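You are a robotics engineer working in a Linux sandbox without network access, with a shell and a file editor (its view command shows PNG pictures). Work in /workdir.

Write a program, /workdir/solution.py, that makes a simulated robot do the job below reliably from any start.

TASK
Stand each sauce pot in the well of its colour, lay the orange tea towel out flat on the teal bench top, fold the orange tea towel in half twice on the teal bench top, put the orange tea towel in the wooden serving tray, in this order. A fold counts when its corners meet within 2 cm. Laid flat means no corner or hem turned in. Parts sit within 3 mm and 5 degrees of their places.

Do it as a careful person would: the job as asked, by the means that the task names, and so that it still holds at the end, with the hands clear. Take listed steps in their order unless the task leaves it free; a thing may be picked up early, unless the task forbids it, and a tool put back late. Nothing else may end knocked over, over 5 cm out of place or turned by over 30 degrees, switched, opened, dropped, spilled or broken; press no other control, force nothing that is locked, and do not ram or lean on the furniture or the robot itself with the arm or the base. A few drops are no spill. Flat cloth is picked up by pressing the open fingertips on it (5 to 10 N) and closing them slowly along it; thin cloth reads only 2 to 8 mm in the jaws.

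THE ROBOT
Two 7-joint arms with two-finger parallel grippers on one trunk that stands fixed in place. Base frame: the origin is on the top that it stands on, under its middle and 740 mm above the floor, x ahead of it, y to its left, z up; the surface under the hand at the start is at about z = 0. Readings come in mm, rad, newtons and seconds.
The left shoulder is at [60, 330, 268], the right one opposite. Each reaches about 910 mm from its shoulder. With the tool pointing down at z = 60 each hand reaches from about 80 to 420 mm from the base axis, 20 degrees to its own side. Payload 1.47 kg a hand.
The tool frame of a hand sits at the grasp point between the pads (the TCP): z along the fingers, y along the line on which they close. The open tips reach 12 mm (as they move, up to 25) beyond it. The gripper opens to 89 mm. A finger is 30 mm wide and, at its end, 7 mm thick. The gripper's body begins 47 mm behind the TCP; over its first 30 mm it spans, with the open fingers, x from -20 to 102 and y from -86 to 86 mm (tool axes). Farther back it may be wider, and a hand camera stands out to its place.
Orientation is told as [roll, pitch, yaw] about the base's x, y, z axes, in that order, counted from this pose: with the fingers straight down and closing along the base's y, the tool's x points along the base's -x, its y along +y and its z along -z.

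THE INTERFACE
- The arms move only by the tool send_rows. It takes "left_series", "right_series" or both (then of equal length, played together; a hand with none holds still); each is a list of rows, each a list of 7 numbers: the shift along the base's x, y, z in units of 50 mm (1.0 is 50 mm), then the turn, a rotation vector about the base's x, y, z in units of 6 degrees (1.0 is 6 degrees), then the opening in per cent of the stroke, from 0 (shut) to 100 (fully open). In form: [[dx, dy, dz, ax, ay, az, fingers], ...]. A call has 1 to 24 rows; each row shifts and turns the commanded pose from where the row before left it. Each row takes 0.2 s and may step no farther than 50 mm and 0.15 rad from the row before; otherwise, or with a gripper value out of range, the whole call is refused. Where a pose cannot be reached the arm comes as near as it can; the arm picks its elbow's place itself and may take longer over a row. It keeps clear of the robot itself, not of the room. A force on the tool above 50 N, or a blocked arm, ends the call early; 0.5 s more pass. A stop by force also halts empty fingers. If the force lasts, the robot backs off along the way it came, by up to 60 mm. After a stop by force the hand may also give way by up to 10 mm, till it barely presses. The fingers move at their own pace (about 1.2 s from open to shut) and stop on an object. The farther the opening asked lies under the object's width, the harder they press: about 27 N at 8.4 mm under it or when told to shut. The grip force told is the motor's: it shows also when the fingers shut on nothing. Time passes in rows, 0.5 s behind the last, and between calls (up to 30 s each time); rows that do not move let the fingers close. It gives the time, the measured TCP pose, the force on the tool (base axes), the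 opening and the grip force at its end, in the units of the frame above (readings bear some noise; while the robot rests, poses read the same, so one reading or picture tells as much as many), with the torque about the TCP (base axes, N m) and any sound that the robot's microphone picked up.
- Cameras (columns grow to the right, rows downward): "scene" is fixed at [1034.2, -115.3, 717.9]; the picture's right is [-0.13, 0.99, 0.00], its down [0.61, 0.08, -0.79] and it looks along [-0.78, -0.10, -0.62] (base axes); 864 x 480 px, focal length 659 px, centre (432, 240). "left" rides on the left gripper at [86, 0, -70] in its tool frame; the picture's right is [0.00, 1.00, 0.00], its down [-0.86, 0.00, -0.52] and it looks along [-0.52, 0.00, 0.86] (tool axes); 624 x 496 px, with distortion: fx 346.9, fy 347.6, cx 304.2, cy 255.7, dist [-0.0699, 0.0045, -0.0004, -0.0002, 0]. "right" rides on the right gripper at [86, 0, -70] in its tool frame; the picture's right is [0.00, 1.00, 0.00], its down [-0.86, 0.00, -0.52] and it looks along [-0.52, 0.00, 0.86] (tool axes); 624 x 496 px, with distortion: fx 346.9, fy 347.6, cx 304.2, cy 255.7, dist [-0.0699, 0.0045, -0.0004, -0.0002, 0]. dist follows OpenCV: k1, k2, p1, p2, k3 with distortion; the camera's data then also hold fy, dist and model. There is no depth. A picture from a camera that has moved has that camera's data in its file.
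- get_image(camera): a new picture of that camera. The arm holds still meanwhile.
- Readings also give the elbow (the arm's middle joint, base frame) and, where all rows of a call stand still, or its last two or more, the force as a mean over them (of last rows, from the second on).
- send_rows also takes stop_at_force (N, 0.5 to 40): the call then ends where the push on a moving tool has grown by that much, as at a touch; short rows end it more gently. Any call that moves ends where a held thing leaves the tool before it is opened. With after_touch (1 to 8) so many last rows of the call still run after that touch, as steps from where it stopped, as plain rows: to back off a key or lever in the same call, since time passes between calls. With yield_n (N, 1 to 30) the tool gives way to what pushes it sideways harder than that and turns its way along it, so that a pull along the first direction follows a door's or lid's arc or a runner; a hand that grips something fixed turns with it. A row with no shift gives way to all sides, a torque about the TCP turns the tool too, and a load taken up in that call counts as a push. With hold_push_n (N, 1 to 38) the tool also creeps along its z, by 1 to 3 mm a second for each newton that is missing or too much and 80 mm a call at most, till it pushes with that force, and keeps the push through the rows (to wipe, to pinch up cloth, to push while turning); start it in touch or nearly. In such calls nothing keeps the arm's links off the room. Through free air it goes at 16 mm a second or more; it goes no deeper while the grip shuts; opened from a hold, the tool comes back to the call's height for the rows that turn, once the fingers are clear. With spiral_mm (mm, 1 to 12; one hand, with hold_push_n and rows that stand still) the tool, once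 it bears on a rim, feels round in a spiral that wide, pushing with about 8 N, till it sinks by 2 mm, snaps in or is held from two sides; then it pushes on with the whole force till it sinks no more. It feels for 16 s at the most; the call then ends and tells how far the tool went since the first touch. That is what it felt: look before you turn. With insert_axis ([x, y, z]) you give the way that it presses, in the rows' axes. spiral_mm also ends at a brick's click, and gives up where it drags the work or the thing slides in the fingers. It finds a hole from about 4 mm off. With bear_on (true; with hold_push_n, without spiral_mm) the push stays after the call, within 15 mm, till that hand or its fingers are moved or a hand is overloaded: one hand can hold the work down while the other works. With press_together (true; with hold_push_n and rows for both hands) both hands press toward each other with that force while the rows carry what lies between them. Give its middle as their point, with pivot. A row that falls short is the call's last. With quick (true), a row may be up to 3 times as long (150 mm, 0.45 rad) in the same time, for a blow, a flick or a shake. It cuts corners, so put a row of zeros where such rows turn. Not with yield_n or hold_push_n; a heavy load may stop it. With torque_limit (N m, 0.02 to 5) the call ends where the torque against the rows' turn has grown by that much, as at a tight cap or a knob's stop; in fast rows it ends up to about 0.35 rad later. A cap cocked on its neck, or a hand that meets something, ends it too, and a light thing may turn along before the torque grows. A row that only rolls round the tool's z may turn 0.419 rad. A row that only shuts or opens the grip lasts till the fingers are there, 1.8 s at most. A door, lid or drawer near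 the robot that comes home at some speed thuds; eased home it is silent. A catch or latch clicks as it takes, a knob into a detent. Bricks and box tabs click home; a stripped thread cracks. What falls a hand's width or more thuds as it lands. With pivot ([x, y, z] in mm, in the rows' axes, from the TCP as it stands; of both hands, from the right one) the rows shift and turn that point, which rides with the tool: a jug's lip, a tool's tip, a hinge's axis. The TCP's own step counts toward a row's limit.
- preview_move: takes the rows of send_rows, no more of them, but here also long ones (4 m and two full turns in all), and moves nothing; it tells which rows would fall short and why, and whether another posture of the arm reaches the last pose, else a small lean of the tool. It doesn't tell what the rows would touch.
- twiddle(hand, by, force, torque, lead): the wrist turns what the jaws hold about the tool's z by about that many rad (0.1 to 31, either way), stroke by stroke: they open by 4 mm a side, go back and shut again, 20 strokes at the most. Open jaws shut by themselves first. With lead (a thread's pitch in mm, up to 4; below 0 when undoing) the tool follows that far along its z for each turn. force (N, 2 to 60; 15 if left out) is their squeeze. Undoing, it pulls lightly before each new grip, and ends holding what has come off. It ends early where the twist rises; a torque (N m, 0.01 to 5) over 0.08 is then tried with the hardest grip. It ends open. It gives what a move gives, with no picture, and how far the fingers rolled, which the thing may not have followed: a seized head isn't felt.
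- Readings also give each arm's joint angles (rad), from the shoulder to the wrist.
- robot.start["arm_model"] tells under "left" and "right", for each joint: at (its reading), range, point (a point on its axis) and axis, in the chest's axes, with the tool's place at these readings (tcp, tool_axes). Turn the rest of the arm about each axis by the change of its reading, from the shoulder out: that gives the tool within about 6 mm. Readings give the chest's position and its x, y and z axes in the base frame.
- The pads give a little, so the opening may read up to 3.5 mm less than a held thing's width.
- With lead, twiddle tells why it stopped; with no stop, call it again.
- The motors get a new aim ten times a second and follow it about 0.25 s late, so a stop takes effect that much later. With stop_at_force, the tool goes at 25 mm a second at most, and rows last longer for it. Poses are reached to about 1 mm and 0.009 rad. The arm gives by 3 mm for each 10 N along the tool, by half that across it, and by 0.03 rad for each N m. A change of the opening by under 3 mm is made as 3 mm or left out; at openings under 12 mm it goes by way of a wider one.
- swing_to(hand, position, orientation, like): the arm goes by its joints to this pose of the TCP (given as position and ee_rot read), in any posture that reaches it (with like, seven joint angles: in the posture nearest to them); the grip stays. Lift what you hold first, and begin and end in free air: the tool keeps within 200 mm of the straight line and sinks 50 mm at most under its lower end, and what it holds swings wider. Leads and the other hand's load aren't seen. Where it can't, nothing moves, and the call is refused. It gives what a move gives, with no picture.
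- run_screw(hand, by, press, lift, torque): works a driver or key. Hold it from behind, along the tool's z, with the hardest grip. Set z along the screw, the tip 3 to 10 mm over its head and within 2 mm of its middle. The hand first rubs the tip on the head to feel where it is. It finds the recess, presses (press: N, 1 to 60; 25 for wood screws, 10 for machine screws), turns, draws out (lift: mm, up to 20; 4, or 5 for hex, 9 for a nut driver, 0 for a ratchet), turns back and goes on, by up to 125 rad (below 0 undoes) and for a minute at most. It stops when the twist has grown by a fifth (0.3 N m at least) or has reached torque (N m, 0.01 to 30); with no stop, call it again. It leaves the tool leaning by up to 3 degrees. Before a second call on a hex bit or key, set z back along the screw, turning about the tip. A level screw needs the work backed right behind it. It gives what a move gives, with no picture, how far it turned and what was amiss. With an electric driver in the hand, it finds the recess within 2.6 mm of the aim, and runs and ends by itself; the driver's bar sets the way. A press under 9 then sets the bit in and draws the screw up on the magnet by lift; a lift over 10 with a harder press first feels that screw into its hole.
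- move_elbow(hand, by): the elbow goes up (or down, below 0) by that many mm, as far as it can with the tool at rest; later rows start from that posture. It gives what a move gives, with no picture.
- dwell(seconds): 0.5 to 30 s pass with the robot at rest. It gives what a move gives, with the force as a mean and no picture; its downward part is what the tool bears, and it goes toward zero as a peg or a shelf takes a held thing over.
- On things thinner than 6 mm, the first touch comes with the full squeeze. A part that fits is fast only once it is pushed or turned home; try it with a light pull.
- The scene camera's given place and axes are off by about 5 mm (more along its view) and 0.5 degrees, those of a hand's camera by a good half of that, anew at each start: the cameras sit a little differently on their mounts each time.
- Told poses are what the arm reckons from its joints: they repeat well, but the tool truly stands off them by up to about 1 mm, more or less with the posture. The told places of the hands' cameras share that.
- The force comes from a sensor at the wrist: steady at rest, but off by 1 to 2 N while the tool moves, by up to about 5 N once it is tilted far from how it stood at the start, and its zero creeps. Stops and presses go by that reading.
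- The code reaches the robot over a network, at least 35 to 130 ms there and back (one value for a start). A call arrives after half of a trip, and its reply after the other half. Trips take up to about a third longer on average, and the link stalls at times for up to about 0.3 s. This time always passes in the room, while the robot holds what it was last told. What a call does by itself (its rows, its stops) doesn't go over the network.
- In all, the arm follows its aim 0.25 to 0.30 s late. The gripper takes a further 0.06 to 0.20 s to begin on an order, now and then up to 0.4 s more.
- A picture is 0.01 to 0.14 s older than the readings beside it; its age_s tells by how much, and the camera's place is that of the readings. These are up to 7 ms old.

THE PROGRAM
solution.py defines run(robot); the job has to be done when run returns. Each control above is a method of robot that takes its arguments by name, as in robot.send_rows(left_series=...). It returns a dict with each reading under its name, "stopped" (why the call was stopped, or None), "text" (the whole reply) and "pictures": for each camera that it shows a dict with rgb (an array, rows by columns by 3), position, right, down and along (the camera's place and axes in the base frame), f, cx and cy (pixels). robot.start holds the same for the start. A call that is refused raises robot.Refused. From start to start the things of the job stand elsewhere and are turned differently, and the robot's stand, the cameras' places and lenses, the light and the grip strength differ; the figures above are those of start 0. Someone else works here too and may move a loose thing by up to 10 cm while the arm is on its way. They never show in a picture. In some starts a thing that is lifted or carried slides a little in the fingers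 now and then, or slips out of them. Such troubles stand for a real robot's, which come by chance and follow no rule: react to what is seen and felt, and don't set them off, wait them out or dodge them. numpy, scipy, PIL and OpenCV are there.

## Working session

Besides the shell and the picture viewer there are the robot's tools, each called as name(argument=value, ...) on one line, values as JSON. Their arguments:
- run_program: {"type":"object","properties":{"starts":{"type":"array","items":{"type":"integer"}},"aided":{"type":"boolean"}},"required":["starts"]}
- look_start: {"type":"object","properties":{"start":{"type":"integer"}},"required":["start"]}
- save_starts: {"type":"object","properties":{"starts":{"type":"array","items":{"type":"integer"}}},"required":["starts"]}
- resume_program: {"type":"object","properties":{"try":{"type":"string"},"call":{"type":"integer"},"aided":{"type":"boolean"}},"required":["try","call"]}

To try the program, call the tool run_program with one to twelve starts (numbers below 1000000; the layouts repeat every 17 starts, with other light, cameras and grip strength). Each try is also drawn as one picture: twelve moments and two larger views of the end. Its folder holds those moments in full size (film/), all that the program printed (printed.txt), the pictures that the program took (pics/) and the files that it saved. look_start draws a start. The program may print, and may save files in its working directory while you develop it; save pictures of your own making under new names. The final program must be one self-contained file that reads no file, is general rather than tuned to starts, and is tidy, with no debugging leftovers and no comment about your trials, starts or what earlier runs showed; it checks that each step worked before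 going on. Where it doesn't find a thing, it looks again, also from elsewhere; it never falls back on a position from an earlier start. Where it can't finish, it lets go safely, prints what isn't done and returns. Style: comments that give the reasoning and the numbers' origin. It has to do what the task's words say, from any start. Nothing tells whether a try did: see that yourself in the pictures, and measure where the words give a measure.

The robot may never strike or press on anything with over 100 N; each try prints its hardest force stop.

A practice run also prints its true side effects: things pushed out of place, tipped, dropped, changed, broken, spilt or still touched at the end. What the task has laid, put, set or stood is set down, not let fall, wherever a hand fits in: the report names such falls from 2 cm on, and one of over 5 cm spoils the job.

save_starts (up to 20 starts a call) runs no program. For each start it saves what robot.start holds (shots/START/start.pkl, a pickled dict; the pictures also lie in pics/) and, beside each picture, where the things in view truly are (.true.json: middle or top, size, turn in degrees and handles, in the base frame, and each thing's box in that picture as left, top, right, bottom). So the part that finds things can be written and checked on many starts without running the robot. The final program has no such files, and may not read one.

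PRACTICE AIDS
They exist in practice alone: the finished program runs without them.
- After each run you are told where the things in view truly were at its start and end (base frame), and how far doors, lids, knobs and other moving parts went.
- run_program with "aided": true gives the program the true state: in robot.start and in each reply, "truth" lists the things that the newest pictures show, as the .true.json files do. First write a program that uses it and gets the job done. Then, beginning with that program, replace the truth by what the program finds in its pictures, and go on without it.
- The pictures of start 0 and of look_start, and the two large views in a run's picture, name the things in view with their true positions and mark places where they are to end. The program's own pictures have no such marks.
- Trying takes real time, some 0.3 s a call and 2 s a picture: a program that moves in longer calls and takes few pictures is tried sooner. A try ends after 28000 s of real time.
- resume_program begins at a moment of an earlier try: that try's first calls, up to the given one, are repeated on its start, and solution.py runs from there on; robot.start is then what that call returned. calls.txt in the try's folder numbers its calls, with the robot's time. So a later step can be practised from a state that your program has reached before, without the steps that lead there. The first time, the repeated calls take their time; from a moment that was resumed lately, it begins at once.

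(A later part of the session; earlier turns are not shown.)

```bash
cd /workdir; sed -n 420,710p dev/p4_towel.py
```

```text
                   for c in (seen.corners if seen else [])
                   if 290 < dist(c.place, held) < LONG and c.place[0] - held[0] > 70]
        LOG("  options", options)
        return seen, min(options, key=lambda o: o[0])[1] if options else None

    def uncover(self, seen, held, corner):
        """The two flaps overlap, and the other one would hook over this hem if it lay on
        top. Its stripes then show there, which run 20 degrees askew to the hem. In that
        case it is drawn back toward the fold. Tells whether the cloth was touched."""
        along = unit(corner - held)
        outward = left_of(along) * np.sign(left_of(along)[0])
        overlap, own = (wrap(4 * (seen.grain(p) - heading(along))) / 4
                        for p in (held + 0.45 * (corner - held) - 30 * outward, corner - 45 * (along + outward)))
        flap = seen.tip(outward)
        LOG("  flap", overlap, own, flap.place, (flap.place - held) @ outward)
        if abs(overlap - own / 2) < 13.5 or (flap.place - held) @ outward < 25:
            return False
        spot = flap.place + 42 * unit(flap.spot - flap.place)
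        if self.pinch({self.lead: self.pinch_pose(self.lead, spot, self.yaw)}):
            for aside in (0.05, 0.15, 0.25, 0.35):
                goal = held + 0.95 * dist(spot, held) * unit(self.side + aside * AHEAD)
                path = self.shifted([self.lead], (0.2 * (goal - spot), 50), (0.8 * (goal - spot), 50), (goal - spot, 22))
                if self.tip_poses(path):
                    self.go(path, 30.0)
                    break
            self.release([self.lead])
        return True

    def by_opposite_corners(self):
        """From a trailed towel to one laid from a long hem. Where its trailing end lies too
        near to be the opposite corner, the towel is put down; that end is then a better one."""
        seen = self.see_from(self.aid, self.middle - 100 * self.side, 380.0, self.yaw - 45 * self.side[1])
        length = dist(seen.tip(-self.side).place, self.tips(self.lead)[:2]) if seen else 0.0
        LOG("  length", length)
        if length < 300 or not self.take_end(self.aid, seen, -self.side):
            end = max((self.middle + s * self.side for s in range(140, 330, 20)),
                      key=lambda p: min(depth_in(self.bench, p), 70) + p @ self.side / 10)
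            self.trailed = self.go({self.lead: [(at(end, 18), self.yaw)]}, 35.0)
            return
        if not (self.spread(-1) and self.haul(self.shifted(HANDS, (-25 * AHEAD, 8)), 20.0)):
            return
        self.release([self.lead])
        held = self.tips(self.aid)[:2]
        seen, corner = self.free_corner(held)
        if corner is not None and self.uncover(seen, held, corner):
            seen, corner = self.free_corner(held)
        if corner is not None:
            ends = sorted((corner, held), key=lambda p: p[1])
            if self.pinch({self.lead: self.hem_poses(*ends)[self.lead]}):
                self.lay_by_hem(1)

    def drag_out(self, seen, across):
        """Unrolls a hem that is tucked under, by dragging the towel away from it: the
        tucked strip stays behind on the bench. A strip takes twice its width to unroll."""
        frame = seen.frame
        sides = [(frame[k], frame[(k + 1) % 4]) for k in ((0, 2) if across else (1, 3))]
        a, b = max(sides, key=lambda s: seen.hem_share(*s, STRIPE_IN[not across]) + self.chance.uniform(0, 0.15))
        outward = -left_of(unit(b - a))
        spot = (a + b) / 2 - 30 * outward
        hand = self.lead if outward @ self.side > 0 else self.aid
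        poses = self.hem_poses(a, b) if across else {hand: self.either_way(hand, spot, heading(outward) + 90)}
        if not all(poses.values()):
            return False

        def possible(run):
            ends = {h: pose.moved(at(run * outward, 0)) for h, pose in poses.items()}
            return self.room_at(at(np.linspace(a, b, 9) + run * outward, 5)) > 5 and all(
                self.tips_allowed(h, p.p) and self.in_reach(h, p) and depth_in(self.bench, p.p) > 18 for h, p in ends.items())

        wanted = min(2 * flaws(seen)[int(across)] + 40, 100)
        run = next(filter(possible, np.arange(wanted, 19.0, -10.0)), None)
        LOG("TIDY drag", across, outward, wanted, run, [seen.hem_share(*s, STRIPE_IN[not across]) for s in sides], self.now["time"])
        if run is None or not self.come_down(poses, 12.0, seen):
            return False
        self.rub(poses, 4.0, (run * outward, 12.0, int(run / 9) + 1))
        self.release(poses)
        return True

    def stroke_corner(self, seen, k):
        """Strokes a corner that is turned over on top back out, and presses its kink flat."""
        before, corner, after = seen.frame[[k - 1, k, (k + 1) % 4]]
        outward = unit(unit(corner - before) + unit(corner - after))
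        edge = seen.points[seen.nearest(corner)]
        reach = seen.cuts[k] + 18
        hand = self.lead if (corner - seen.middle) @ self.side > 0 else self.aid
        pose = self.either_way(hand, edge - reach * outward, heading(outward) + 90, 12.0)
        LOG("TIDY corner", hand, edge, seen.cuts[k], self.now["time"])
        if not self.come_down({hand: pose}, 12.0, seen):
            return False
        self.go(self.shifted([hand], (0.0, 6), (reach * outward, 6)), 9.0)
        self.rub([hand], 5.0, (6 * outward, 12.0, 2))
        self.release([hand])
        return True

    def tidy(self, seen):
        """Works on a small flaw of a towel that lies open; tells whether there was one to try."""
        lacking = flaws(seen)
        for k in (1, 0, 2, 3, 4, 5) if seen.share > 0.8 and lacking.max() < 45 else ():
            if lacking[k] and self.tidied.count(k) < (3 if k == 1 else 1):
                self.tidied.append(k)
                if self.stroke_corner(seen, k - 2) if k > 1 else self.drag_out(seen, k == 1):
                    return True
        return False

    def flatten(self, seen):
        """One step toward a flat towel. Where lays from a hem lead nowhere, it starts afresh."""
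        trailed, self.trailed = self.trailed, False
        if self.tidy(seen):
            return
        hem = len(self.lays) < (6 if seen.share > 0.8 else 3) and self.long_hem(seen)
        LOG("FLATTEN", "hem" if hem else "trailed" if trailed else "heap", self.now["time"])
        if hem:
            # A corner that stroking did not mend is turned under; on the other face it is on top.
            lacking = flaws(seen)
            if self.pinch(hem[0], seen):
                self.lay_by_hem(hem[1], turn_over=lacking[:2].max() < 8 and lacking[2:].any())
            else:
                self.lays.append(hem[1])
        else:
            self.lays = []
            if self.take_end(self.lead, seen, -self.side if trailed else self.best_end(seen)) and self.trail():
                self.by_opposite_corners()


# ------------------------------------------------- folding and putting it away

def is_folded(seen, times):
    """Whether the outline is that of the towel folded so many times. Where two corners
    miss each other by 20 mm, a side grows by half of that, or an end by all of it."""
    if times == 0:
        return not flaws(seen).any()
    size = np.array([LONG / times, SHORT / 2])
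    return (np.all(seen.spans.max(axis=1) < size + (14, 12)) and np.all(seen.spans.min(axis=1) > size - 28)
            and seen.cuts.max() < 22)


class TowelJob(Flatten):
    """Folds the flat towel and puts it in the tray."""

    def fold_lengthwise(self, seen):
        """Pinched at both ends of its middle line and lifted, the two halves hang side by
        side, and they stay so when the towel is laid down with a drag."""
        middle, yaw, size = seen.box
        along = direction(yaw) * np.sign(direction(yaw) @ self.side)
        poses = {}
        for hand, sign in ((self.aid, -1), (self.lead, 1)):
            rim = seen.points[(seen.points - middle) @ along * sign > size[0] / 2 - 60]
            across = (rim - middle) @ left_of(along)
            spot = middle + sign * (size[0] / 2 - 18) * along + (across.min() + across.max()) / 2 * left_of(along)
            poses[hand] = self.pinch_pose(hand, spot, heading(-along))
        if not self.pinch(poses, seen):
            return
        # The cloth hangs 125 mm. It is turned square to the bench on the way up.
        half = dist(*(self.tips(h)[:2] for h in HANDS)) / 2 * self.side
        crease = self.last_seen = self.middle - 67 * AHEAD

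        def both(*steps):
            return {h: [(at(crease + back * AHEAD + sign * half, z), self.yaw) for back, z in steps]
                    for h, sign in ((self.aid, -1), (self.lead, 1))}

        if (self.lift(HANDS, 165.0, 25.0) and self.haul(both((170, 165)), 25.0)
                and self.haul(both((150, 125), (0, 7)), 16.0)):
            self.release(HANDS, -45 * AHEAD, 32.0)
            self.last_seen = self.middle

    def edge_pose(self, hand, edge, inward, gap, turn):
        """The hand astride the middle of an end, its outer finger 6 mm beside the cloth.
        It rolls a little, so that this finger gets down to the lowest layer."""
        return self.pinch_pose(hand, edge + (gap / 2 - 6) * inward, heading(inward) + turn, gap, -1.5 * np.sign(turn))

    def pinch_edge(self, hand, pose, inward, gap, seen):
        """The hand slides as it closes, so that the inner finger stands still and the
        outer one sweeps up all layers. One layer alone reads under 4 mm."""
        return self.come_down({hand: pose}, gap, seen) and self.close_on([hand], gap / 2 * inward, least=4.5)

    def fold_across(self, seen):
        """Takes the lead's end of the strip over to the other end, on a flat arc. The 34 mm
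        curled up in the fingers spring open when they let go, and the end then comes to
        lie 54 mm past where they were."""
        middle, yaw, size = seen.box
        way = -direction(yaw) * np.sign(direction(yaw) @ self.side)
        length = seen.spans[0].mean()
        start, end = middle - (length / 2 - 32) * way, middle + (length / 2 - 54) * way
        radius = dist(start, end) / 2
        arc = [at(start + radius * (1 - x) * way, 16 + 0.75 * radius * z) for x, z in direction(np.arange(20.0, 181.0, 20.0))]
        plans = []
        for hand, turn in itertools.product(HANDS, (90, -90)):
            take = self.edge_pose(hand, middle - length / 2 * way, way, PINCH_GAP, turn)
            poses = [take and self.tips_at(hand, p, take.yaw) for p in arc]
            if all(poses):
                plans.append((sum(np.linalg.norm(p.lean) + abs(self.twist(hand, p)) / 20 for p in poses), hand, take))
        if not plans:
            raise GiveUp("no hand reaches both ends of the towel to fold it")
        _, hand, take = min(plans, key=lambda p: p[0])
        self.stand_off(other(hand))
        if self.pinch_edge(hand, take, way, PINCH_GAP, seen) and self.haul({hand: [(p, take.yaw) for p in arc]}, 25.0):
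            self.release([hand])
            self.last_seen = middle + length / 4 * way

    def put_in_tray(self, seen):
        """Held by the middle of its open end, the folded towel hangs 150 mm with all layers
        in the fingers. It is laid along the tray, which is 30 mm longer than it. Tells
        whether it was lifted."""
        middle, yaw, size = seen.box
        inward = direction(yaw) * np.sign(direction(yaw) @ self.side)
        edge, gap = middle - size[0] / 2 * inward, 56.0
        up = [at(edge + run * inward, z) for run, z in ((78, 90), (175, 215), (175, 255))]
        plans = []
        for hand, sign, turn in itertools.product(HANDS, (-1, 1), (90, -90)):
            way = sign * direction(self.tray.yaw)
            take, yaw = self.edge_pose(hand, edge, inward, gap, turn), heading(-way) + turn
            down = [at(self.tray.middle + run * way, FLOOR_Z + z) for run, z in ((-98, 250), (-98, 168), (-111, 154), (53, 16))]
            poses = [take and self.tips_at(hand, p, y) for path, y in ((up, take and take.yaw), (down, yaw)) for p in path]
            if all(poses) and self.clearance(poses[-1].moved(25 * UP), gap) > 0:
                leans = [np.linalg.norm(p.lean) for p in [take] + poses]
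                swing = abs(self.twist(hand, poses[3]) - self.twist(hand, take))
                plans.append((2 * (leans[0] + leans[-1]) + np.mean(leans) + 8 * (sign > 0) + swing / 20, hand, take, yaw, down))
        if not plans:
            raise GiveUp("no hand reaches both the towel and the tray")
        _, hand, take, yaw, down = min(plans, key=lambda p: p[0])
        LOG("TRAY", hand, edge, take.yaw, yaw, down[-1], _, self.now["time"])
        self.park(other(hand))
        if not self.pinch_edge(hand, take, inward, gap, seen):
            return False
        if self.haul({hand: [(p, take.yaw) for p in up]}, 25.0):
            DEBUG_LOOK(self)
            self.load[hand] = np.array(list(itertools.product((-75, 75), (0,), (60, 130, 200))), float)
            over = self.travel(hand, self.tips_at(hand, down[0], yaw), 30.0)
            self.load[hand] = np.zeros((0, 3))
            if over and self.haul({hand: [(p, yaw) for p in down[1:]]}, 14.0):
                self.release([hand], gap=gap)
        return True

    def see_tray(self):
        """The towel's outline in the tray, or None if it is not there."""
        hand = self.nearer_hand(self.tray.middle)
        self.park(other(hand))
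        self.gap[hand] = STROKE
        view = self.look_at(hand, at(self.tray.middle, FLOOR_Z), 340.0)
        seen = view and Outline(view, self.tray.box, None, FLOOR_Z + 8)
        LOG("  pic", "#%d" % self.pics, hand, "t", self.now["time"], seen and seen.found and (seen.share, seen.box, seen.spans.min(1), seen.spans.max(1), seen.cuts, depth_in(self.tray.box, seen.points).min()), TRUE(self, "towel"))
        return seen if seen and seen.found and seen.share > 0.04 else None

    def take_from_tray(self, seen):
        """Lifts a towel that did not land well back onto the bench."""
        spot = min(seen.cells, key=lambda p: dist(p, self.tray.middle))
        for hand in (self.lead, self.aid):
            low = self.tips_at(hand, at(spot, FLOOR_Z + 6), self.bearing(hand, spot) + 180, PINCH_GAP)
            self.gap[hand] = PINCH_GAP
            self.park(other(hand))
            if low and self.travel(hand, low.moved(90 * UP)):
                self.move({hand: low}, 6.0, stop_at_force=6.0)
                if self.close_on([hand]):
                    self.last_seen = self.middle - 80 * self.side
                    self.lift([hand], 420.0)
                    goal = self.tips_at(hand, at(self.last_seen, 420), self.bearing(hand, self.last_seen) + 180)
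                    if goal and self.travel(hand, goal):
                        self.go(self.shifted([hand], (0.0, 60)), 30.0)
                        self.go(self.shifted([hand], (0.0, 20)), 10.0, stop_at_force=6.0)
                        self.release([hand], gap=60.0)
                return

    def do_towel(self):
        """Each round looks at the towel and does what its state calls for. `folds` is the
        number of folds last seen done, -1 while the towel has not been seen flat."""
        self.choose_sides()
        folds = -1
        for _ in range(70):
            seen = self.see_towel(*[(480.0, 2.0), (460.0, 5.0), (330.0, 8.0), (330.0, 8.0)][folds + 1])
            folds = next((n for n in (folds + 1, folds) if 0 <= n <= 2 and is_folded(seen, n)), -1)
            LOG("STATE", folds, self.now["time"])
            if folds < 2:
                (self.flatten, self.fold_lengthwise, self.fold_across)[folds + 1](seen)
            elif self.refind_tray() and self.put_in_tray(seen):
                self.drop_all()
                seen = self.see_tray()
                if seen and np.abs(seen.box[2] - (LONG / 2, SHORT / 2)).max() < 20:
                    LOG("END", self.now["time"], TRUE(self, "towel"))
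                    return
                if seen:
                    self.take_from_tray(seen)
            self.drop_all()
            DEBUG_LIMIT(self)
        raise GiveUp("the towel is not " + ("laid flat", "folded", "folded twice", "in the tray")[folds + 1])

    def refind_tray(self):
        return True
```

```bash
cd /workdir; cat dev/p1t_see.py dev/dbg.py dev/e4.py dev/tl.sh dev/pv.py
```

```text
# --------------------------------------------------------- finding the towel

# Measured in pictures of the towel lying flat: its sides, and how far inside a long and
# a short hem a pale stripe runs.
LONG, SHORT = 400.0, 280.0
STRIPE_IN = (20.0, 40.0)

# The sides point away from the corner; the cloth lies anticlockwise from the first.
Corner = namedtuple("Corner", "place sides angle crooked")
Tip = namedtuple("Tip", "place spot plain")


def disc(radius):
    return cv2.getStructuringElement(cv2.MORPH_ELLIPSE, (2 * radius + 1,) * 2)


def line_through(points):
    """A point on the best line, and its direction from the first point to the last."""
    way = np.linalg.svd(points - points.mean(axis=0))[2][0]
    return points.mean(axis=0), way * np.sign(way @ (points[-1] - points[0]))


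def crossing(p, a, q, b):
    return p + a * np.linalg.lstsq(np.c_[a, -b], q - p, rcond=None)[0][0]


def find_heap(views, bench, tray):
    """The crumpled towel as two posts to keep off, a wide low and a narrow high one."""
    grid = Grid(bench.min(axis=0), bench.max(axis=0), 4.0)
    orange = (grid.share(views, "orange", 25.0) > 0.3) & (depth_in(tray.footprint, grid.xy) < -10)
    points = outline(ndimage.binary_opening(ndimage.binary_closing(orange, iterations=3), iterations=2))
    if len(points) < 40:
        return []
    middle, radius = cv2.minEnclosingCircle(grid.place(points[:, ::-1]).astype(np.float32))
    return [(*middle, 0.9 * radius, 0, 40), (*middle, 0.5 * radius, 0, 90)]


class Outline:
    """The towel's outline on the level z, within the polygon `region`, from one picture:
    a point every 2 mm, anticlockwise. `free` tells where bare bench shows just outside
    it, so that it is the cloth's edge there and not that of something hiding the cloth.
    Wood is close to the towel's colour: all that `tray` hides is left out, and without a
    tray to leave out, the towel is taken to lie on wood and only its orange counts."""

    def __init__(self, view, region, tray, z=2.0):
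        self.view, self.z = view, z
        grid = Grid(region.min(axis=0), region.max(axis=0), 1.5)
        allowed = depth_in(region, grid.xy) > 0
        if tray is not None:
            foot, eye = tray.footprint, view.origin
            tops = eye[:2] + (foot - eye[:2]) * (eye[2] - z) / (eye[2] - WALL_Z)
            allowed &= depth_in(cv2.convexHull(np.r_[foot, tops].astype(np.float32))[:, 0], grid.xy) < -6
        orange, cloth = (((view.sample(view.mask[m], at(grid.xy, z)) > 0.5) & allowed).astype(np.uint8)
                         for m in ("orange", "cloth"))
        orange = cv2.morphologyEx(orange, cv2.MORPH_OPEN, np.ones((2, 2), np.uint8)) & orange
        mask = cv2.morphologyEx(orange, cv2.MORPH_CLOSE, disc(6))
        if tray is not None:
            # The pale stripes count only beside orange: the arms have nearly their colour.
            mask = cv2.morphologyEx(mask | cloth & cv2.dilate(orange, disc(9)), cv2.MORPH_CLOSE, disc(2))
        border = outline(cv2.morphologyEx(mask, cv2.MORPH_OPEN, disc(2)))
        self.found = len(border) > 60
        if not self.found:
            return
        self.cells = grid.xy[cv2.fillPoly(np.zeros_like(mask), [border], 1) > 0]
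        self.share = len(self.cells) * grid.cell ** 2 / (LONG * SHORT)   # of the flat towel's area
        self.middle = self.cells.mean(axis=0)
        points = ndimage.gaussian_filter1d(grid.place(border[:, ::-1]), 1.0, axis=0, mode="wrap")
        if cv2.contourArea(points.astype(np.float32), oriented=True) < 0:
            points = points[::-1]
        run = np.cumsum(np.linalg.norm(points - np.roll(points, 1, axis=0), axis=1))
        even = np.arange(0.0, run[-1], 2.0)
        points = np.stack([np.interp(even, run, c, period=run[-1]) for c in points.T], axis=1)
        along = np.roll(points, -2, axis=0) - np.roll(points, 2, axis=0)
        self.outward = -left_of(along) / np.maximum(np.linalg.norm(along, axis=1, keepdims=True), 1e-6)
        self.points = points + grid.cell / 2 * self.outward   # the border ran through the cells' middles
        teal = view.sample(view.mask["teal"], at(self.points + 6 * self.outward, z))
        self.free = ndimage.uniform_filter1d(teal, 7, mode="wrap") > 0.35

    def nearest(self, place):
        return int(np.linalg.norm(self.points - place, axis=1).argmin())

    def stretch(self, i, first, last):
        """The outline from `first` to `last` mm past its point i; before it below 0."""
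        return self.points[(i + np.linspace(first / 2, last / 2, 24).round().astype(int)) % len(self.points)]

    @cached_property
    def corners(self):
        """Where the outline turns outward by 35 degrees or more within 30 mm either way."""
        points, count = self.points, len(self.points)
        ahead, behind = (np.roll(points, k, axis=0) - points for k in (-15, 15))
        angles = np.degrees(np.arctan2(*behind.T[::-1]) - np.arctan2(*ahead.T[::-1])) % 360
        sharpest = ndimage.minimum_filter1d(angles, 25, mode="wrap")
        corners = []
        for i in np.nonzero((angles == sharpest) & (angles < 145))[0]:
            if self.free[(i + np.arange(-18, 19)) % count].mean() < 0.85:
                continue
            parts = self.stretch(i, 6, 52), self.stretch(i, -6, -52)
            (p, a), (q, b) = map(line_through, parts)
            meet = crossing(p, a, q, b)
            crooked = float(np.std(parts[0] @ left_of(a)) + np.std(parts[1] @ left_of(b)))
            corners.append(Corner(meet if dist(meet, points[i]) < 12 else points[i], (a, b),
                                  (heading(b) - heading(a)) % 360, crooked))
        return corners

    @cached_property
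    def box(self):
        """The tightest rectangle round it: middle, direction of the long side, size."""
        middle, size, yaw = cv2.minAreaRect(self.points.astype(np.float32))
        return np.array(middle), yaw + 90 * (size[0] < size[1]), np.array(sorted(size, reverse=True))

    @cached_property
    def frame(self):
        """That rectangle's corners, anticlockwise; the first two share a long side."""
        return rectangle(*self.box)

    @cached_property
    def spans(self):
        """The cloth's length and its width, each on seven lines spread over the rectangle."""
        middle, yaw, size = self.box
        local = (self.points - middle) @ direction([yaw, yaw + 90]).T
        return np.array([[np.ptp(local[np.abs(local[:, 1 - k] - line) < 2.5, k])
                          for line in np.linspace(-1, 1, 7) * max(size[1 - k] / 2 - 25, 0)] for k in (0, 1)])

    @cached_property
    def cuts(self):
        """How much of each corner is missing: how far the cloth stays from where its two
        sides would meet. Unlike the rectangle's corner, that holds for skewed cloth too."""
        cuts = []
        for i in map(self.nearest, self.frame):
            meet = crossing(*line_through(self.stretch(i, 35, 110)), *line_through(self.stretch(i, -35, -110)))
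            cuts.append(dist(meet, self.points[self.nearest(meet)]))
        return np.array(cuts)

    def hem_share(self, a, b, stripe_in):
        """How much of the outline from a anticlockwise to b is a true hem and not a fold,
        told by the pale stripe that runs `stripe_in` mm inside a hem."""
        i = self.nearest(a)
        part = self.stretch(i, 20, 2 * ((self.nearest(b) - i) % len(self.points)) - 20)
        inside = part[:, None] + np.outer(stripe_in + np.array([-2.5, 0, 2.5]), left_of(unit(b - a)))
        orange = self.view.sample(self.view.mask["orange"], at(inside, self.z))
        return float((orange.min(axis=1) < 0.3).mean())

    def grain(self, place):
        """The direction of the stripes round that place, up to a multiple of 90 degrees."""
        patch = at(Grid(place - 27, place + 28, 1.5).xy, self.z)
        blue = ndimage.gaussian_filter(self.view.sample(self.view.colour[..., 2], patch), 1.0)
        slope = np.tensordot([1, 1j], np.gradient(blue), 1)
        return float(np.degrees(np.angle((slope ** 4 / (np.abs(slope) ** 2 + 1e-9)).sum()))) / 4

    def tip(self, way, near=None):
        """The end that lies farthest along `way`, of those within 60 mm of `near` if that
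        is given: its place, the middle of the cloth 28 mm in from it, and whether it is
        in plain view."""
        astray = 0 if near is None else np.linalg.norm(self.points - near, axis=1) > 60
        i = (self.points @ way - 1e4 * astray).argmax()
        ring = self.cells[np.abs(np.linalg.norm(self.cells - self.points[i], axis=1) - 28) < 6]
        plain = self.free[(i + np.arange(-10, 11)) % len(self.free)].mean() > 0.6
        return Tip(self.points[i], ring.mean(axis=0) if len(ring) else self.middle, plain)

    def still_fits(self, view):
        """Whether a later picture agrees with this outline to 8 mm, as far as it shows it."""
        inner, outer = (at(self.points[self.free] + d * self.outward[self.free], self.z) for d in (-8, 8))
        cloth, bench = view.mask["orange"], view.mask["teal"]
        agree = view.sample(cloth, inner).sum() + view.sample(bench, outer).sum()
        differ = view.sample(bench, inner).sum() + view.sample(cloth, outer).sum()
        return differ < 0.15 * agree + 5

import time as _time, traceback as _tb
np.set_printoptions(precision=2, suppress=True, linewidth=200)
def _f(x):
    if isinstance(x, (float, np.floating)): return '%.3g' % x if abs(x) < 100 else '%.0f' % x
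    if isinstance(x, np.ndarray):
        m = np.abs(x).max() if x.size else 0
        return str(np.round(x.astype(float), 2).tolist() if m < 5 else np.round(x.astype(float), 1).tolist() if m < 100 else np.round(x).astype(int).tolist()).replace(' ', '')
    if isinstance(x, (tuple, list)): return '(' + ' '.join(map(_f, x)) + ')'
    if isinstance(x, dict): return '{' + ' '.join(_f(np.array(v) if isinstance(v, list) else v) for v in x.values()) + '}'
    return str(x)
def LOG(*a):
    with open('log.txt', 'a') as f: print(*map(_f, a), file=f)
def truth(a, name):
    r = [x for x in a.now.get('truth') or [] if name in x['name']]
    return r[0] if r else None
def TRUE(a, name):
    t = truth(a, {'red': 'chilli', 'white': 'garlic', 'green': 'mint', 'yellow': 'mango'}.get(name, name))
    return t and {k: v for k, v in t.items() if k in (('own_corners', 'lies_open', 'top_z') if name == 'towel' else ('centre', 'tilt'))}
def DEBUG_LOOK(a):
    if a.aided: a.look('scene'); LOG('  scene', a.calls, TRUE(a, 'towel'))
def DEBUG_LIMIT(a):
    if a.now['time'] > T_LIMIT: raise GiveUp('time')
T_LIMIT = 800
class Dbg(TowelJob):
    calls = 0
    def note(self, reply):
        self.calls += 1
        if reply.get('stopped') and 'as was asked' not in reply['stopped']: LOG('   STOP', self.calls, reply['stopped'][:110])
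        for h in HANDS:
            if reply.get(h + '_elbow', [0])[0] < -100: LOG('   ELBOW', self.calls, h, np.array(reply[h + '_elbow']))
        return super().note(reply)
    def reaches(self, paths):
        self.calls += 1
        series = self.rows(paths, step=400.0, row_turn=1.5)
        try: text = self.robot.preview_move(**{h + "_series": r for h, r in series.items()})['text']
        except self.robot.Refused as e: text = 'short REFUSED ' + str(e)
        r = 'short' not in text
        if not r: LOG('   short', self.calls, [(h, p[-1].p, p[-1].yaw, p[-1].lean) for h, p in paths.items()], text[:260].replace('\n', ' '))
        return r
    pics = 0
    def look(self, camera):
        self.pics += 1
        return super().look(camera)
    def travel(self, hand, goal, *a, **k):
        r = super().travel(hand, goal, *a, **k)
        if not r: LOG('   no travel', self.calls, hand, self.pose(hand).p, goal.p, goal.yaw, goal.lean)
        return r
    def move(self, paths, step=48.0, **o):
        r = super().move(paths, step, **o)
        for h, p in paths.items():
            g = p if isinstance(p, Pose) else p[-1]
            if not r and self.off(h, g) > 8: LOG('   OFF', self.calls, h, self.pose(h).p, g.p, g.yaw, g.lean)
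        return r
def main(robot, *steps):
    j = Dbg(robot); j.aided = bool(robot.start.get('truth'))
    try:
        for s in steps: s(j)
    except GiveUp as e: LOG('GIVEUP', e); print('GIVEUP', e)
    except Exception: LOG(_tb.format_exc()); print(_tb.format_exc()[-300:])
    j.drop_all() if hasattr(j, 'lead') else None
    for h in HANDS: j.park(h)
    LOG('done', j.now['time'], _time.process_time())
def run(robot):
    main(robot, Dbg.survey, Dbg.stand_pots, Dbg.do_towel)
# towel log without truth
sed -n '/^area 1/,$p' runs/$1/log.txt | grep -vE "^(survey|  pairs|  scene|   ELBOW|left_|right_|   now|  end|area|   swivel|  pic|done)" | sed -E 's/ -> \[[^]]*\]//; s/^ +//; s/stopped in row//; s/; the comm.*//' | cut -c1-${2:-70} | awk '/^(FLATTEN|FOLD|TRAY)/{printf "\n"} {printf "%s; ",$0}'; echo
"""pv.py out cols cell regex run ... : top views of the towel pictures whose NEXT log line matches regex (prefix < : whose previous lines do)"""
import sys,glob,re; sys.path.insert(0,'/workdir/dev')
from o1 import *
def files(run):
    L=[l for l in open(f'/workdir/runs/{run}/log.txt') if not re.match(r'   (swivel|ELBOW)|  (pairs|scene)',l)]
    F=sorted((f for f in glob.glob(f'/workdir/runs/{run}/pics/*.png') if '/000_' not in f),key=lambda f:int(f.split('/')[-1].split('_')[0]))
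    I=[i for i,l in enumerate(L) if l.startswith('  pic ')]
    if not I: return []
    if '#' in L[I[0]]: F=[F[int(re.search(r'#(\d+)',L[i]).group(1))-1] for i in I]
    else: F=[f for f in F if 'scene' not in f][-len(I):]
    return [(f,L[i],L[i+1].strip(),L[i-1].strip(),' '.join(l.strip()[:12] for l in L[max(0,i-4):i] if l.startswith('  span'))) for f,i in zip(F,I)]
if __name__=='__main__':
    out,cols,cell,pat=sys.argv[1],int(sys.argv[2]),float(sys.argv[3]),sys.argv[4]; ims=[]
    for run in sys.argv[5:]:
        for f,l,nxt,prev,span in files(run):
            if re.search(pat[1:],prev) if pat[0]=='<' else re.search(pat,nxt):
                im=draw(f,cell); cv2.putText(im,'t'+l.split()[4]+' '+span+' '+nxt[:34],(30,42),0,.4,(255,255,255),1)
                m=re.search(r'\{(\[\[.*?\]\])',l)
                if m:
                    for p in json.loads(m.group(1)): cv2.circle(im,draw.px(np.array(p[:2])),4,(0,0,255),1)
                ims.append(im)
    mont(out,ims,cols)
```

```bash
cd /workdir; for s in 34 35 36 38; do echo "== $s"; sh dev/tl.sh 031_start$s 60; done
```

```text
== 34
STATE -1 169; 
FLATTEN heap 169; pinch ((right [466,-527,5] 74.2 2.3)) 185; length 354; pinch ((left [416,-246,2] 56.2 2.9)) 217; span 443 -1 (2.9 2.3) 226; lay 0 0; options (); STATE -1 250; pair [237,-655] [442,-348] 5.37 1 False; pair [282,-661] [442,-348] 4.01 1 False; 
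FLATTEN heap 250; pinch ((right [272,-630,2] 116 3.1)) 265; length 348; pinch ((left [386,-251,2] 71.3 3.1)) 295; span 443 -1 (3.1 3.1) 305; lay 0 0; options ((1.89 [400,-517])); flap 25.3 22.6 [435,-359] 98.6; pinch ((right [396,-366,2] 90.2 2.9)) 334; options ((1.78 [401,-517])); pinch ((right [347,-494,3] 115 2.3)) 354; span 309 1 (3.1 2.3) 360; lay 30 30; STATE -1 380; pair [527,-555] [481,-206] 10.7 1 True; 
FLATTEN heap 380; pinch ((right [475,-240,0] 248 3.1)) 392; length 293; STATE -1 419; pair [224,-392] [368,-693] 11 -1 False; pair [368,-693] [417,-328] 5.89 1 True; 
FLATTEN trailed 419; pinch ((right [268,-328,10] 299 2.3)) 432; length 298; STATE -1 462; pair [253,-325] [358,-691] 5.64 -1 True; 
FLATTEN trailed 462; pinch ((right [386,-306,2] 238 3.1)) 473; length 362; pinch ((left [344,-228,1] 53.2 3.1)) 498; span 444 -1 (3.1 2.9) 507; lay 0 0; options ((1.89 [436,-486])); flap 8.97 7.55 [449,-337] 89.8; pinch ((right [380,-470,3] 122 2.3)) 533; span 308 1 (3.1 2.3) 539; lay 30 30; STATE -1 557; pair [515,-584] [484,-273] 13.6 1 True; pair [515,-584] [482,-193] 8.06 1 True; pair [541,-552] [482,-193] 7.32 1 True; pair [306,-219] [286,-612] 2.28 -1 True; 
FLATTEN hem 557; pinch ((right [330,-571,2] 87.1 2.9) (left [343,-268,3] 86.8; span 320 -1 (2.1 2.3) 580; lay 0 0; STATE -1 600; pair [501,-541] [463,-147] 1.26 1 True; pair [237,-251] [231,-576] 7.69 -1 True; 
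FLATTEN hem 600; pinch ((right [459,-501,2] 95.4 2.3) (left [429,-197,3] 95.7; span 311 1 (2.3 2.3) 620; lay 30 30; STATE -1 638; 
FLATTEN heap 638; pinch ((right [473,-211,3] 222 3.6)) 653; length 396; pinch ((left [308,-208,2] 91 2.3)) 681; span 445 -1 (2.3 2.9) 690; lay 0 0; options ((0.978 [456,-506])); flap 1.92 2.37 [422,-321] 70.8; pinch ((right [400,-490,2] 122 3.6)) 714; span 325 1 (2.3 2.1) 719; lay 30 30; STATE -1 740; TIDY drag True [-1.0,-0.05] 96 46 (1 0.958) 740; STATE -1 760; pair [415,-536] [507,-154] 1.48 1 True; 
FLATTEN hem 760; pinch ((right [388,-484,2] 76.6 2.3) (left [457,-190,3] 76.5; span 310 1 (2.9 2.1) 783; lay 30 30; STATE -1 801; TIDY drag True [1.0,0.07] 85.3 None (1 0.958) 801; TIDY drag False [0.07,-1.0] 100 100 (0.917 1) 801; GIVEUP time; 
== 35
STATE -1 225; 
FLATTEN heap 225; pinch ((right [454,-303,4] 93.2 2.7)) 242; length 226; STATE -1 270; pair [330,-518] [375,-207] 8.4 1 True; pair [375,-207] [330,-518] 8.65 -1 True; 
FLATTEN trailed 270; pinch ((right [362,-243,3] 250 3.5)) 282; length 256; STATE -1 310; pair [306,-208] [345,-516] 10.4 -1 True; 
FLATTEN trailed 310; pinch ((right [380,-211,1] 264 4.3)) 323; length 336; pinch ((left [296,-133,2] 84.6 2.7)) 357; span 438 -1 (2.7 3.2) 367; lay 0 0; options ((0.926 [416,-398])); flap 15.3 2.42 [402,-229] 62.7; pinch ((right [362,-230,2] 90.2 2.7)) 397; options ((0.918 [416,-398])); pinch ((right [363,-375,2] 116 2.7)) 419; span 333 1 (2.7 2.7) 425; lay 0 0; STATE -1 448; pair [504,-472] [473,-129] 7.99 1 True; pair [504,-472] [441,-78] 4.9 1 True; 
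FLATTEN heap 448; pinch ((right [450,-122,4] 255 3.5)) 466; length 357; pinch ((left [356,-103,0] 110 1.9)) 497; span 442 -1 (2.4 2.7) 508; lay 0 0; options ((1.67 [399,-391])); flap 13.8 10.9 [404,-258] 58.4; pinch ((right [347,-366,2] 114 2.7)) 535; span 356 1 (1.9 2.7) 543; lay 0 0; STATE -1 565; pair [474,-501] [428,-89] 8.37 1 True; pair [516,-454] [428,-89] 5.82 1 True; pair [240,-120] [260,-518] 0.534 -1 True; 
FLATTEN hem 565; pinch ((right [299,-470,2] 92.7 2.7) (left [282,-166,2] 92.9; span 306 -1 (2.4 2.7) 587; lay 0 0; STATE -1 607; pair [486,-413] [444,-17] 0.929 1 True; pair [232,-44] [224,-431] 4.61 -1 True; 
FLATTEN hem 607; pinch ((right [444,-372,2] 96 2.7) (left [411,-68,2] 96 8.4); span 320 1 (2.4 2.4) 630; lay 0 0; STATE -1 650; pair [462,-447] [500,-53] 7.5 1 True; pair [505,-412] [500,-53] 5.38 1 True; pair [228,-69] [261,-470] 0.705 -1 True; 
FLATTEN hem 650; pinch ((right [298,-423,2] 94.5 2.7) (left [273,-112,2] 94.6; span 332 -1 (1.9 2.7) 673; lay 0 0; STATE -1 695; pair [478,-453] [493,-55] 0.753 1 True; pair [217,-81] [232,-458] 5.39 -1 True; 
FLATTEN hem 695; pinch ((right [442,-406,2] 88 2.7) (left [453,-101,2] 87.5 3; span 320 1 (2.4 1.9) 718; lay 0 0; STATE -1 740; TIDY drag True [-1.0,-0.04] 93.1 23.1 (1 1) 740; STATE -1 757; TIDY drag True [1.0,0.01] 44.9 44.9 (1 1) 757; STATE 0 775; pinch ((left [396,-77,2] 90.7 2.7) (right [401,-445,2] 91.4 ; GIVEUP time; 
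== 36
STATE -1 249; 
FLATTEN heap 249; pinch ((right [466,-438,3] 76.9 3.2)) 262; length 317; pinch ((left [373,-251,2] 101 2.3)) 291; span 429 -1 (2.8 3.2) 302; lay 0 0; options ((1.7 [395,-501])); flap 19.8 39 [435,-363] 92.2; pinch ((right [342,-476,3] 113 3.2)) 329; span 306 1 (2.3 2.8) 335; lay 30 15; STATE -1 358; pair [532,-545] [485,-178] 5.87 1 True; 
FLATTEN heap 358; pinch ((right [490,-212,5] 271 6.9)) 371; length 355; pinch ((left [421,-218,2] 97.6 6)) 404; span 438 -1 (5.3 3.7) 414; lay 0 0; options ((3.91 [383,-469])); flap 21.9 18.1 [426,-329] 94.4; pinch ((right [331,-444,3] 114 2.8)) 441; span 303 1 (4.8 2.8) 448; lay 30 15; STATE -1 467; pair [479,-483] [486,-170] 12.4 1 True; 
FLATTEN heap 467; pinch ((right [489,-207,2] 226 9.2)) 479; length 272; STATE -1 502; pair [388,-604] [325,-271] 11.3 1 True; pair [234,-272] [388,-604] 8.52 -1 True; 
FLATTEN trailed 502; pinch ((right [319,-297,4] 248 3.2)) 519; length 289; STATE -1 546; 
FLATTEN trailed 546; pinch ((right [302,-291,3] 291 2.1)) 562; length 297; STATE -1 591; pair [375,-591] [295,-242] 9.55 1 True; pair [427,-518] [295,-242] 10.6 1 True; 
FLATTEN trailed 591; pinch ((right [390,-457,4] 278 2.1)) 610; length 0; STATE -1 642; 
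FLATTEN trailed 642; pinch ((right [454,-454,2] 275 3.2)) 654; length 300; pinch ((left [288,-278,4] 89.1 2.8)) 681; span 381 -1 (2.8 3.2) 691; lay 0 0; options ((1.11 [474,-493])); flap -14.5 -16.3 [374,-247] 61.5; pinch ((right [416,-481,2] 125 2.3)) 714; span 364 1 (2.8 2.3) 720; lay 30 0; STATE -1 743; pair [485,-566] [536,-189] 9.21 1 True; pair [485,-566] [506,-164] 11 1 True; pair [525,-555] [536,-189] 4.32 1 True; pair [525,-555] [506,-164] 4.6 1 True; pair [525,-555] [464,-185] 4.85 1 True; pair [536,-189] [294,-518] 5.22 -1 False; pair [506,-164] [294,-518] 5.19 -1 True; pair [464,-185] [294,-518] 5.89 -1 True; 
FLATTEN heap 743; pinch ((right [508,-204,5] 248 3.9)) 755; length 271; STATE -1 782; 
FLATTEN trailed 782; pinch ((right [368,-304,4] 270 0)) 793; STATE -1 799; 
FLATTEN heap 799; pinch ((right [362,-573,5] 110 8.1)) 810; length 206; GIVEUP time; 
== 38
STATE -1 253; 
FLATTEN heap 253; pinch ((right [461,-498,5] 159 4)) 264; length 263; STATE -1 291; pair [361,-683] [415,-327] 10.6 1 True; pair [318,-308] [324,-635] 11.8 -1 True; pair [318,-308] [361,-683] 8.43 -1 True; 
FLATTEN trailed 291; pinch ((right [354,-337,2] 289 3.2)) 308; length 329; pinch ((left [308,-273,3] 105 1.9)) 339; STATE -1 355; 
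FLATTEN heap 355; pinch ((right [290,-354,5] 307 0)) 373; STATE -1 381; 
FLATTEN heap 381; pinch ((right [287,-358,4] 309 1.9)) 399; length 312; pinch ((left [366,-278,3] 112 4)) 432; span 393 -1 (2.4 1.9) 442; lay 0 0; options (); STATE -1 464; pair [365,-655] [477,-291] 1.16 1 True; pair [243,-195] [218,-612] 4.49 -1 True; 
FLATTEN hem 464; pinch ((right [342,-601,2] 73.1 2.9) (left [428,-327,7] 72.9; OFF 291 left [422,-321,67] [425,-322,74] 72.9 [-8.3,-8.7]; span 312 1 (2.4 2.4) 488; lay 30 30; STATE -1 510; pair [532,-557] [501,-174] 3.14 1 True; pair [295,-173] [290,-573] 0.803 -1 True; 
FLATTEN hem 510; pinch ((right [331,-529,2] 89.6 2.4) (left [335,-220,2] 89.5; span 315 -1 (1.9 2.4) 532; lay 0 0; STATE -1 552; TIDY drag True [1.0,0.05] 86.9 66.9 (1 0.958) 552; STATE -1 573; TIDY drag True [-1.0,-0.07] 67.2 67.2 (0.708 0.875) 573; STATE -1 594; TIDY corner right [232,-578] 9.06 594; STATE 0 609; pinch ((left [345,-197,2] 93.6 2.9) (right [365,-561,2] 93.4; STATE 1 644; pinch ((right [354,-544,2] 180 6.4)) 652; STATE 2 663; 
TRAY right [350,-181] -180 -28.8 [290,-38,22] 13.7 663; pinch ((right [353,-232,4] 180 6.1)) 675; END 705 {50 [[226,-5,18],[362,-60,7],[278,-36,7],[264,-38,7]; 
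```

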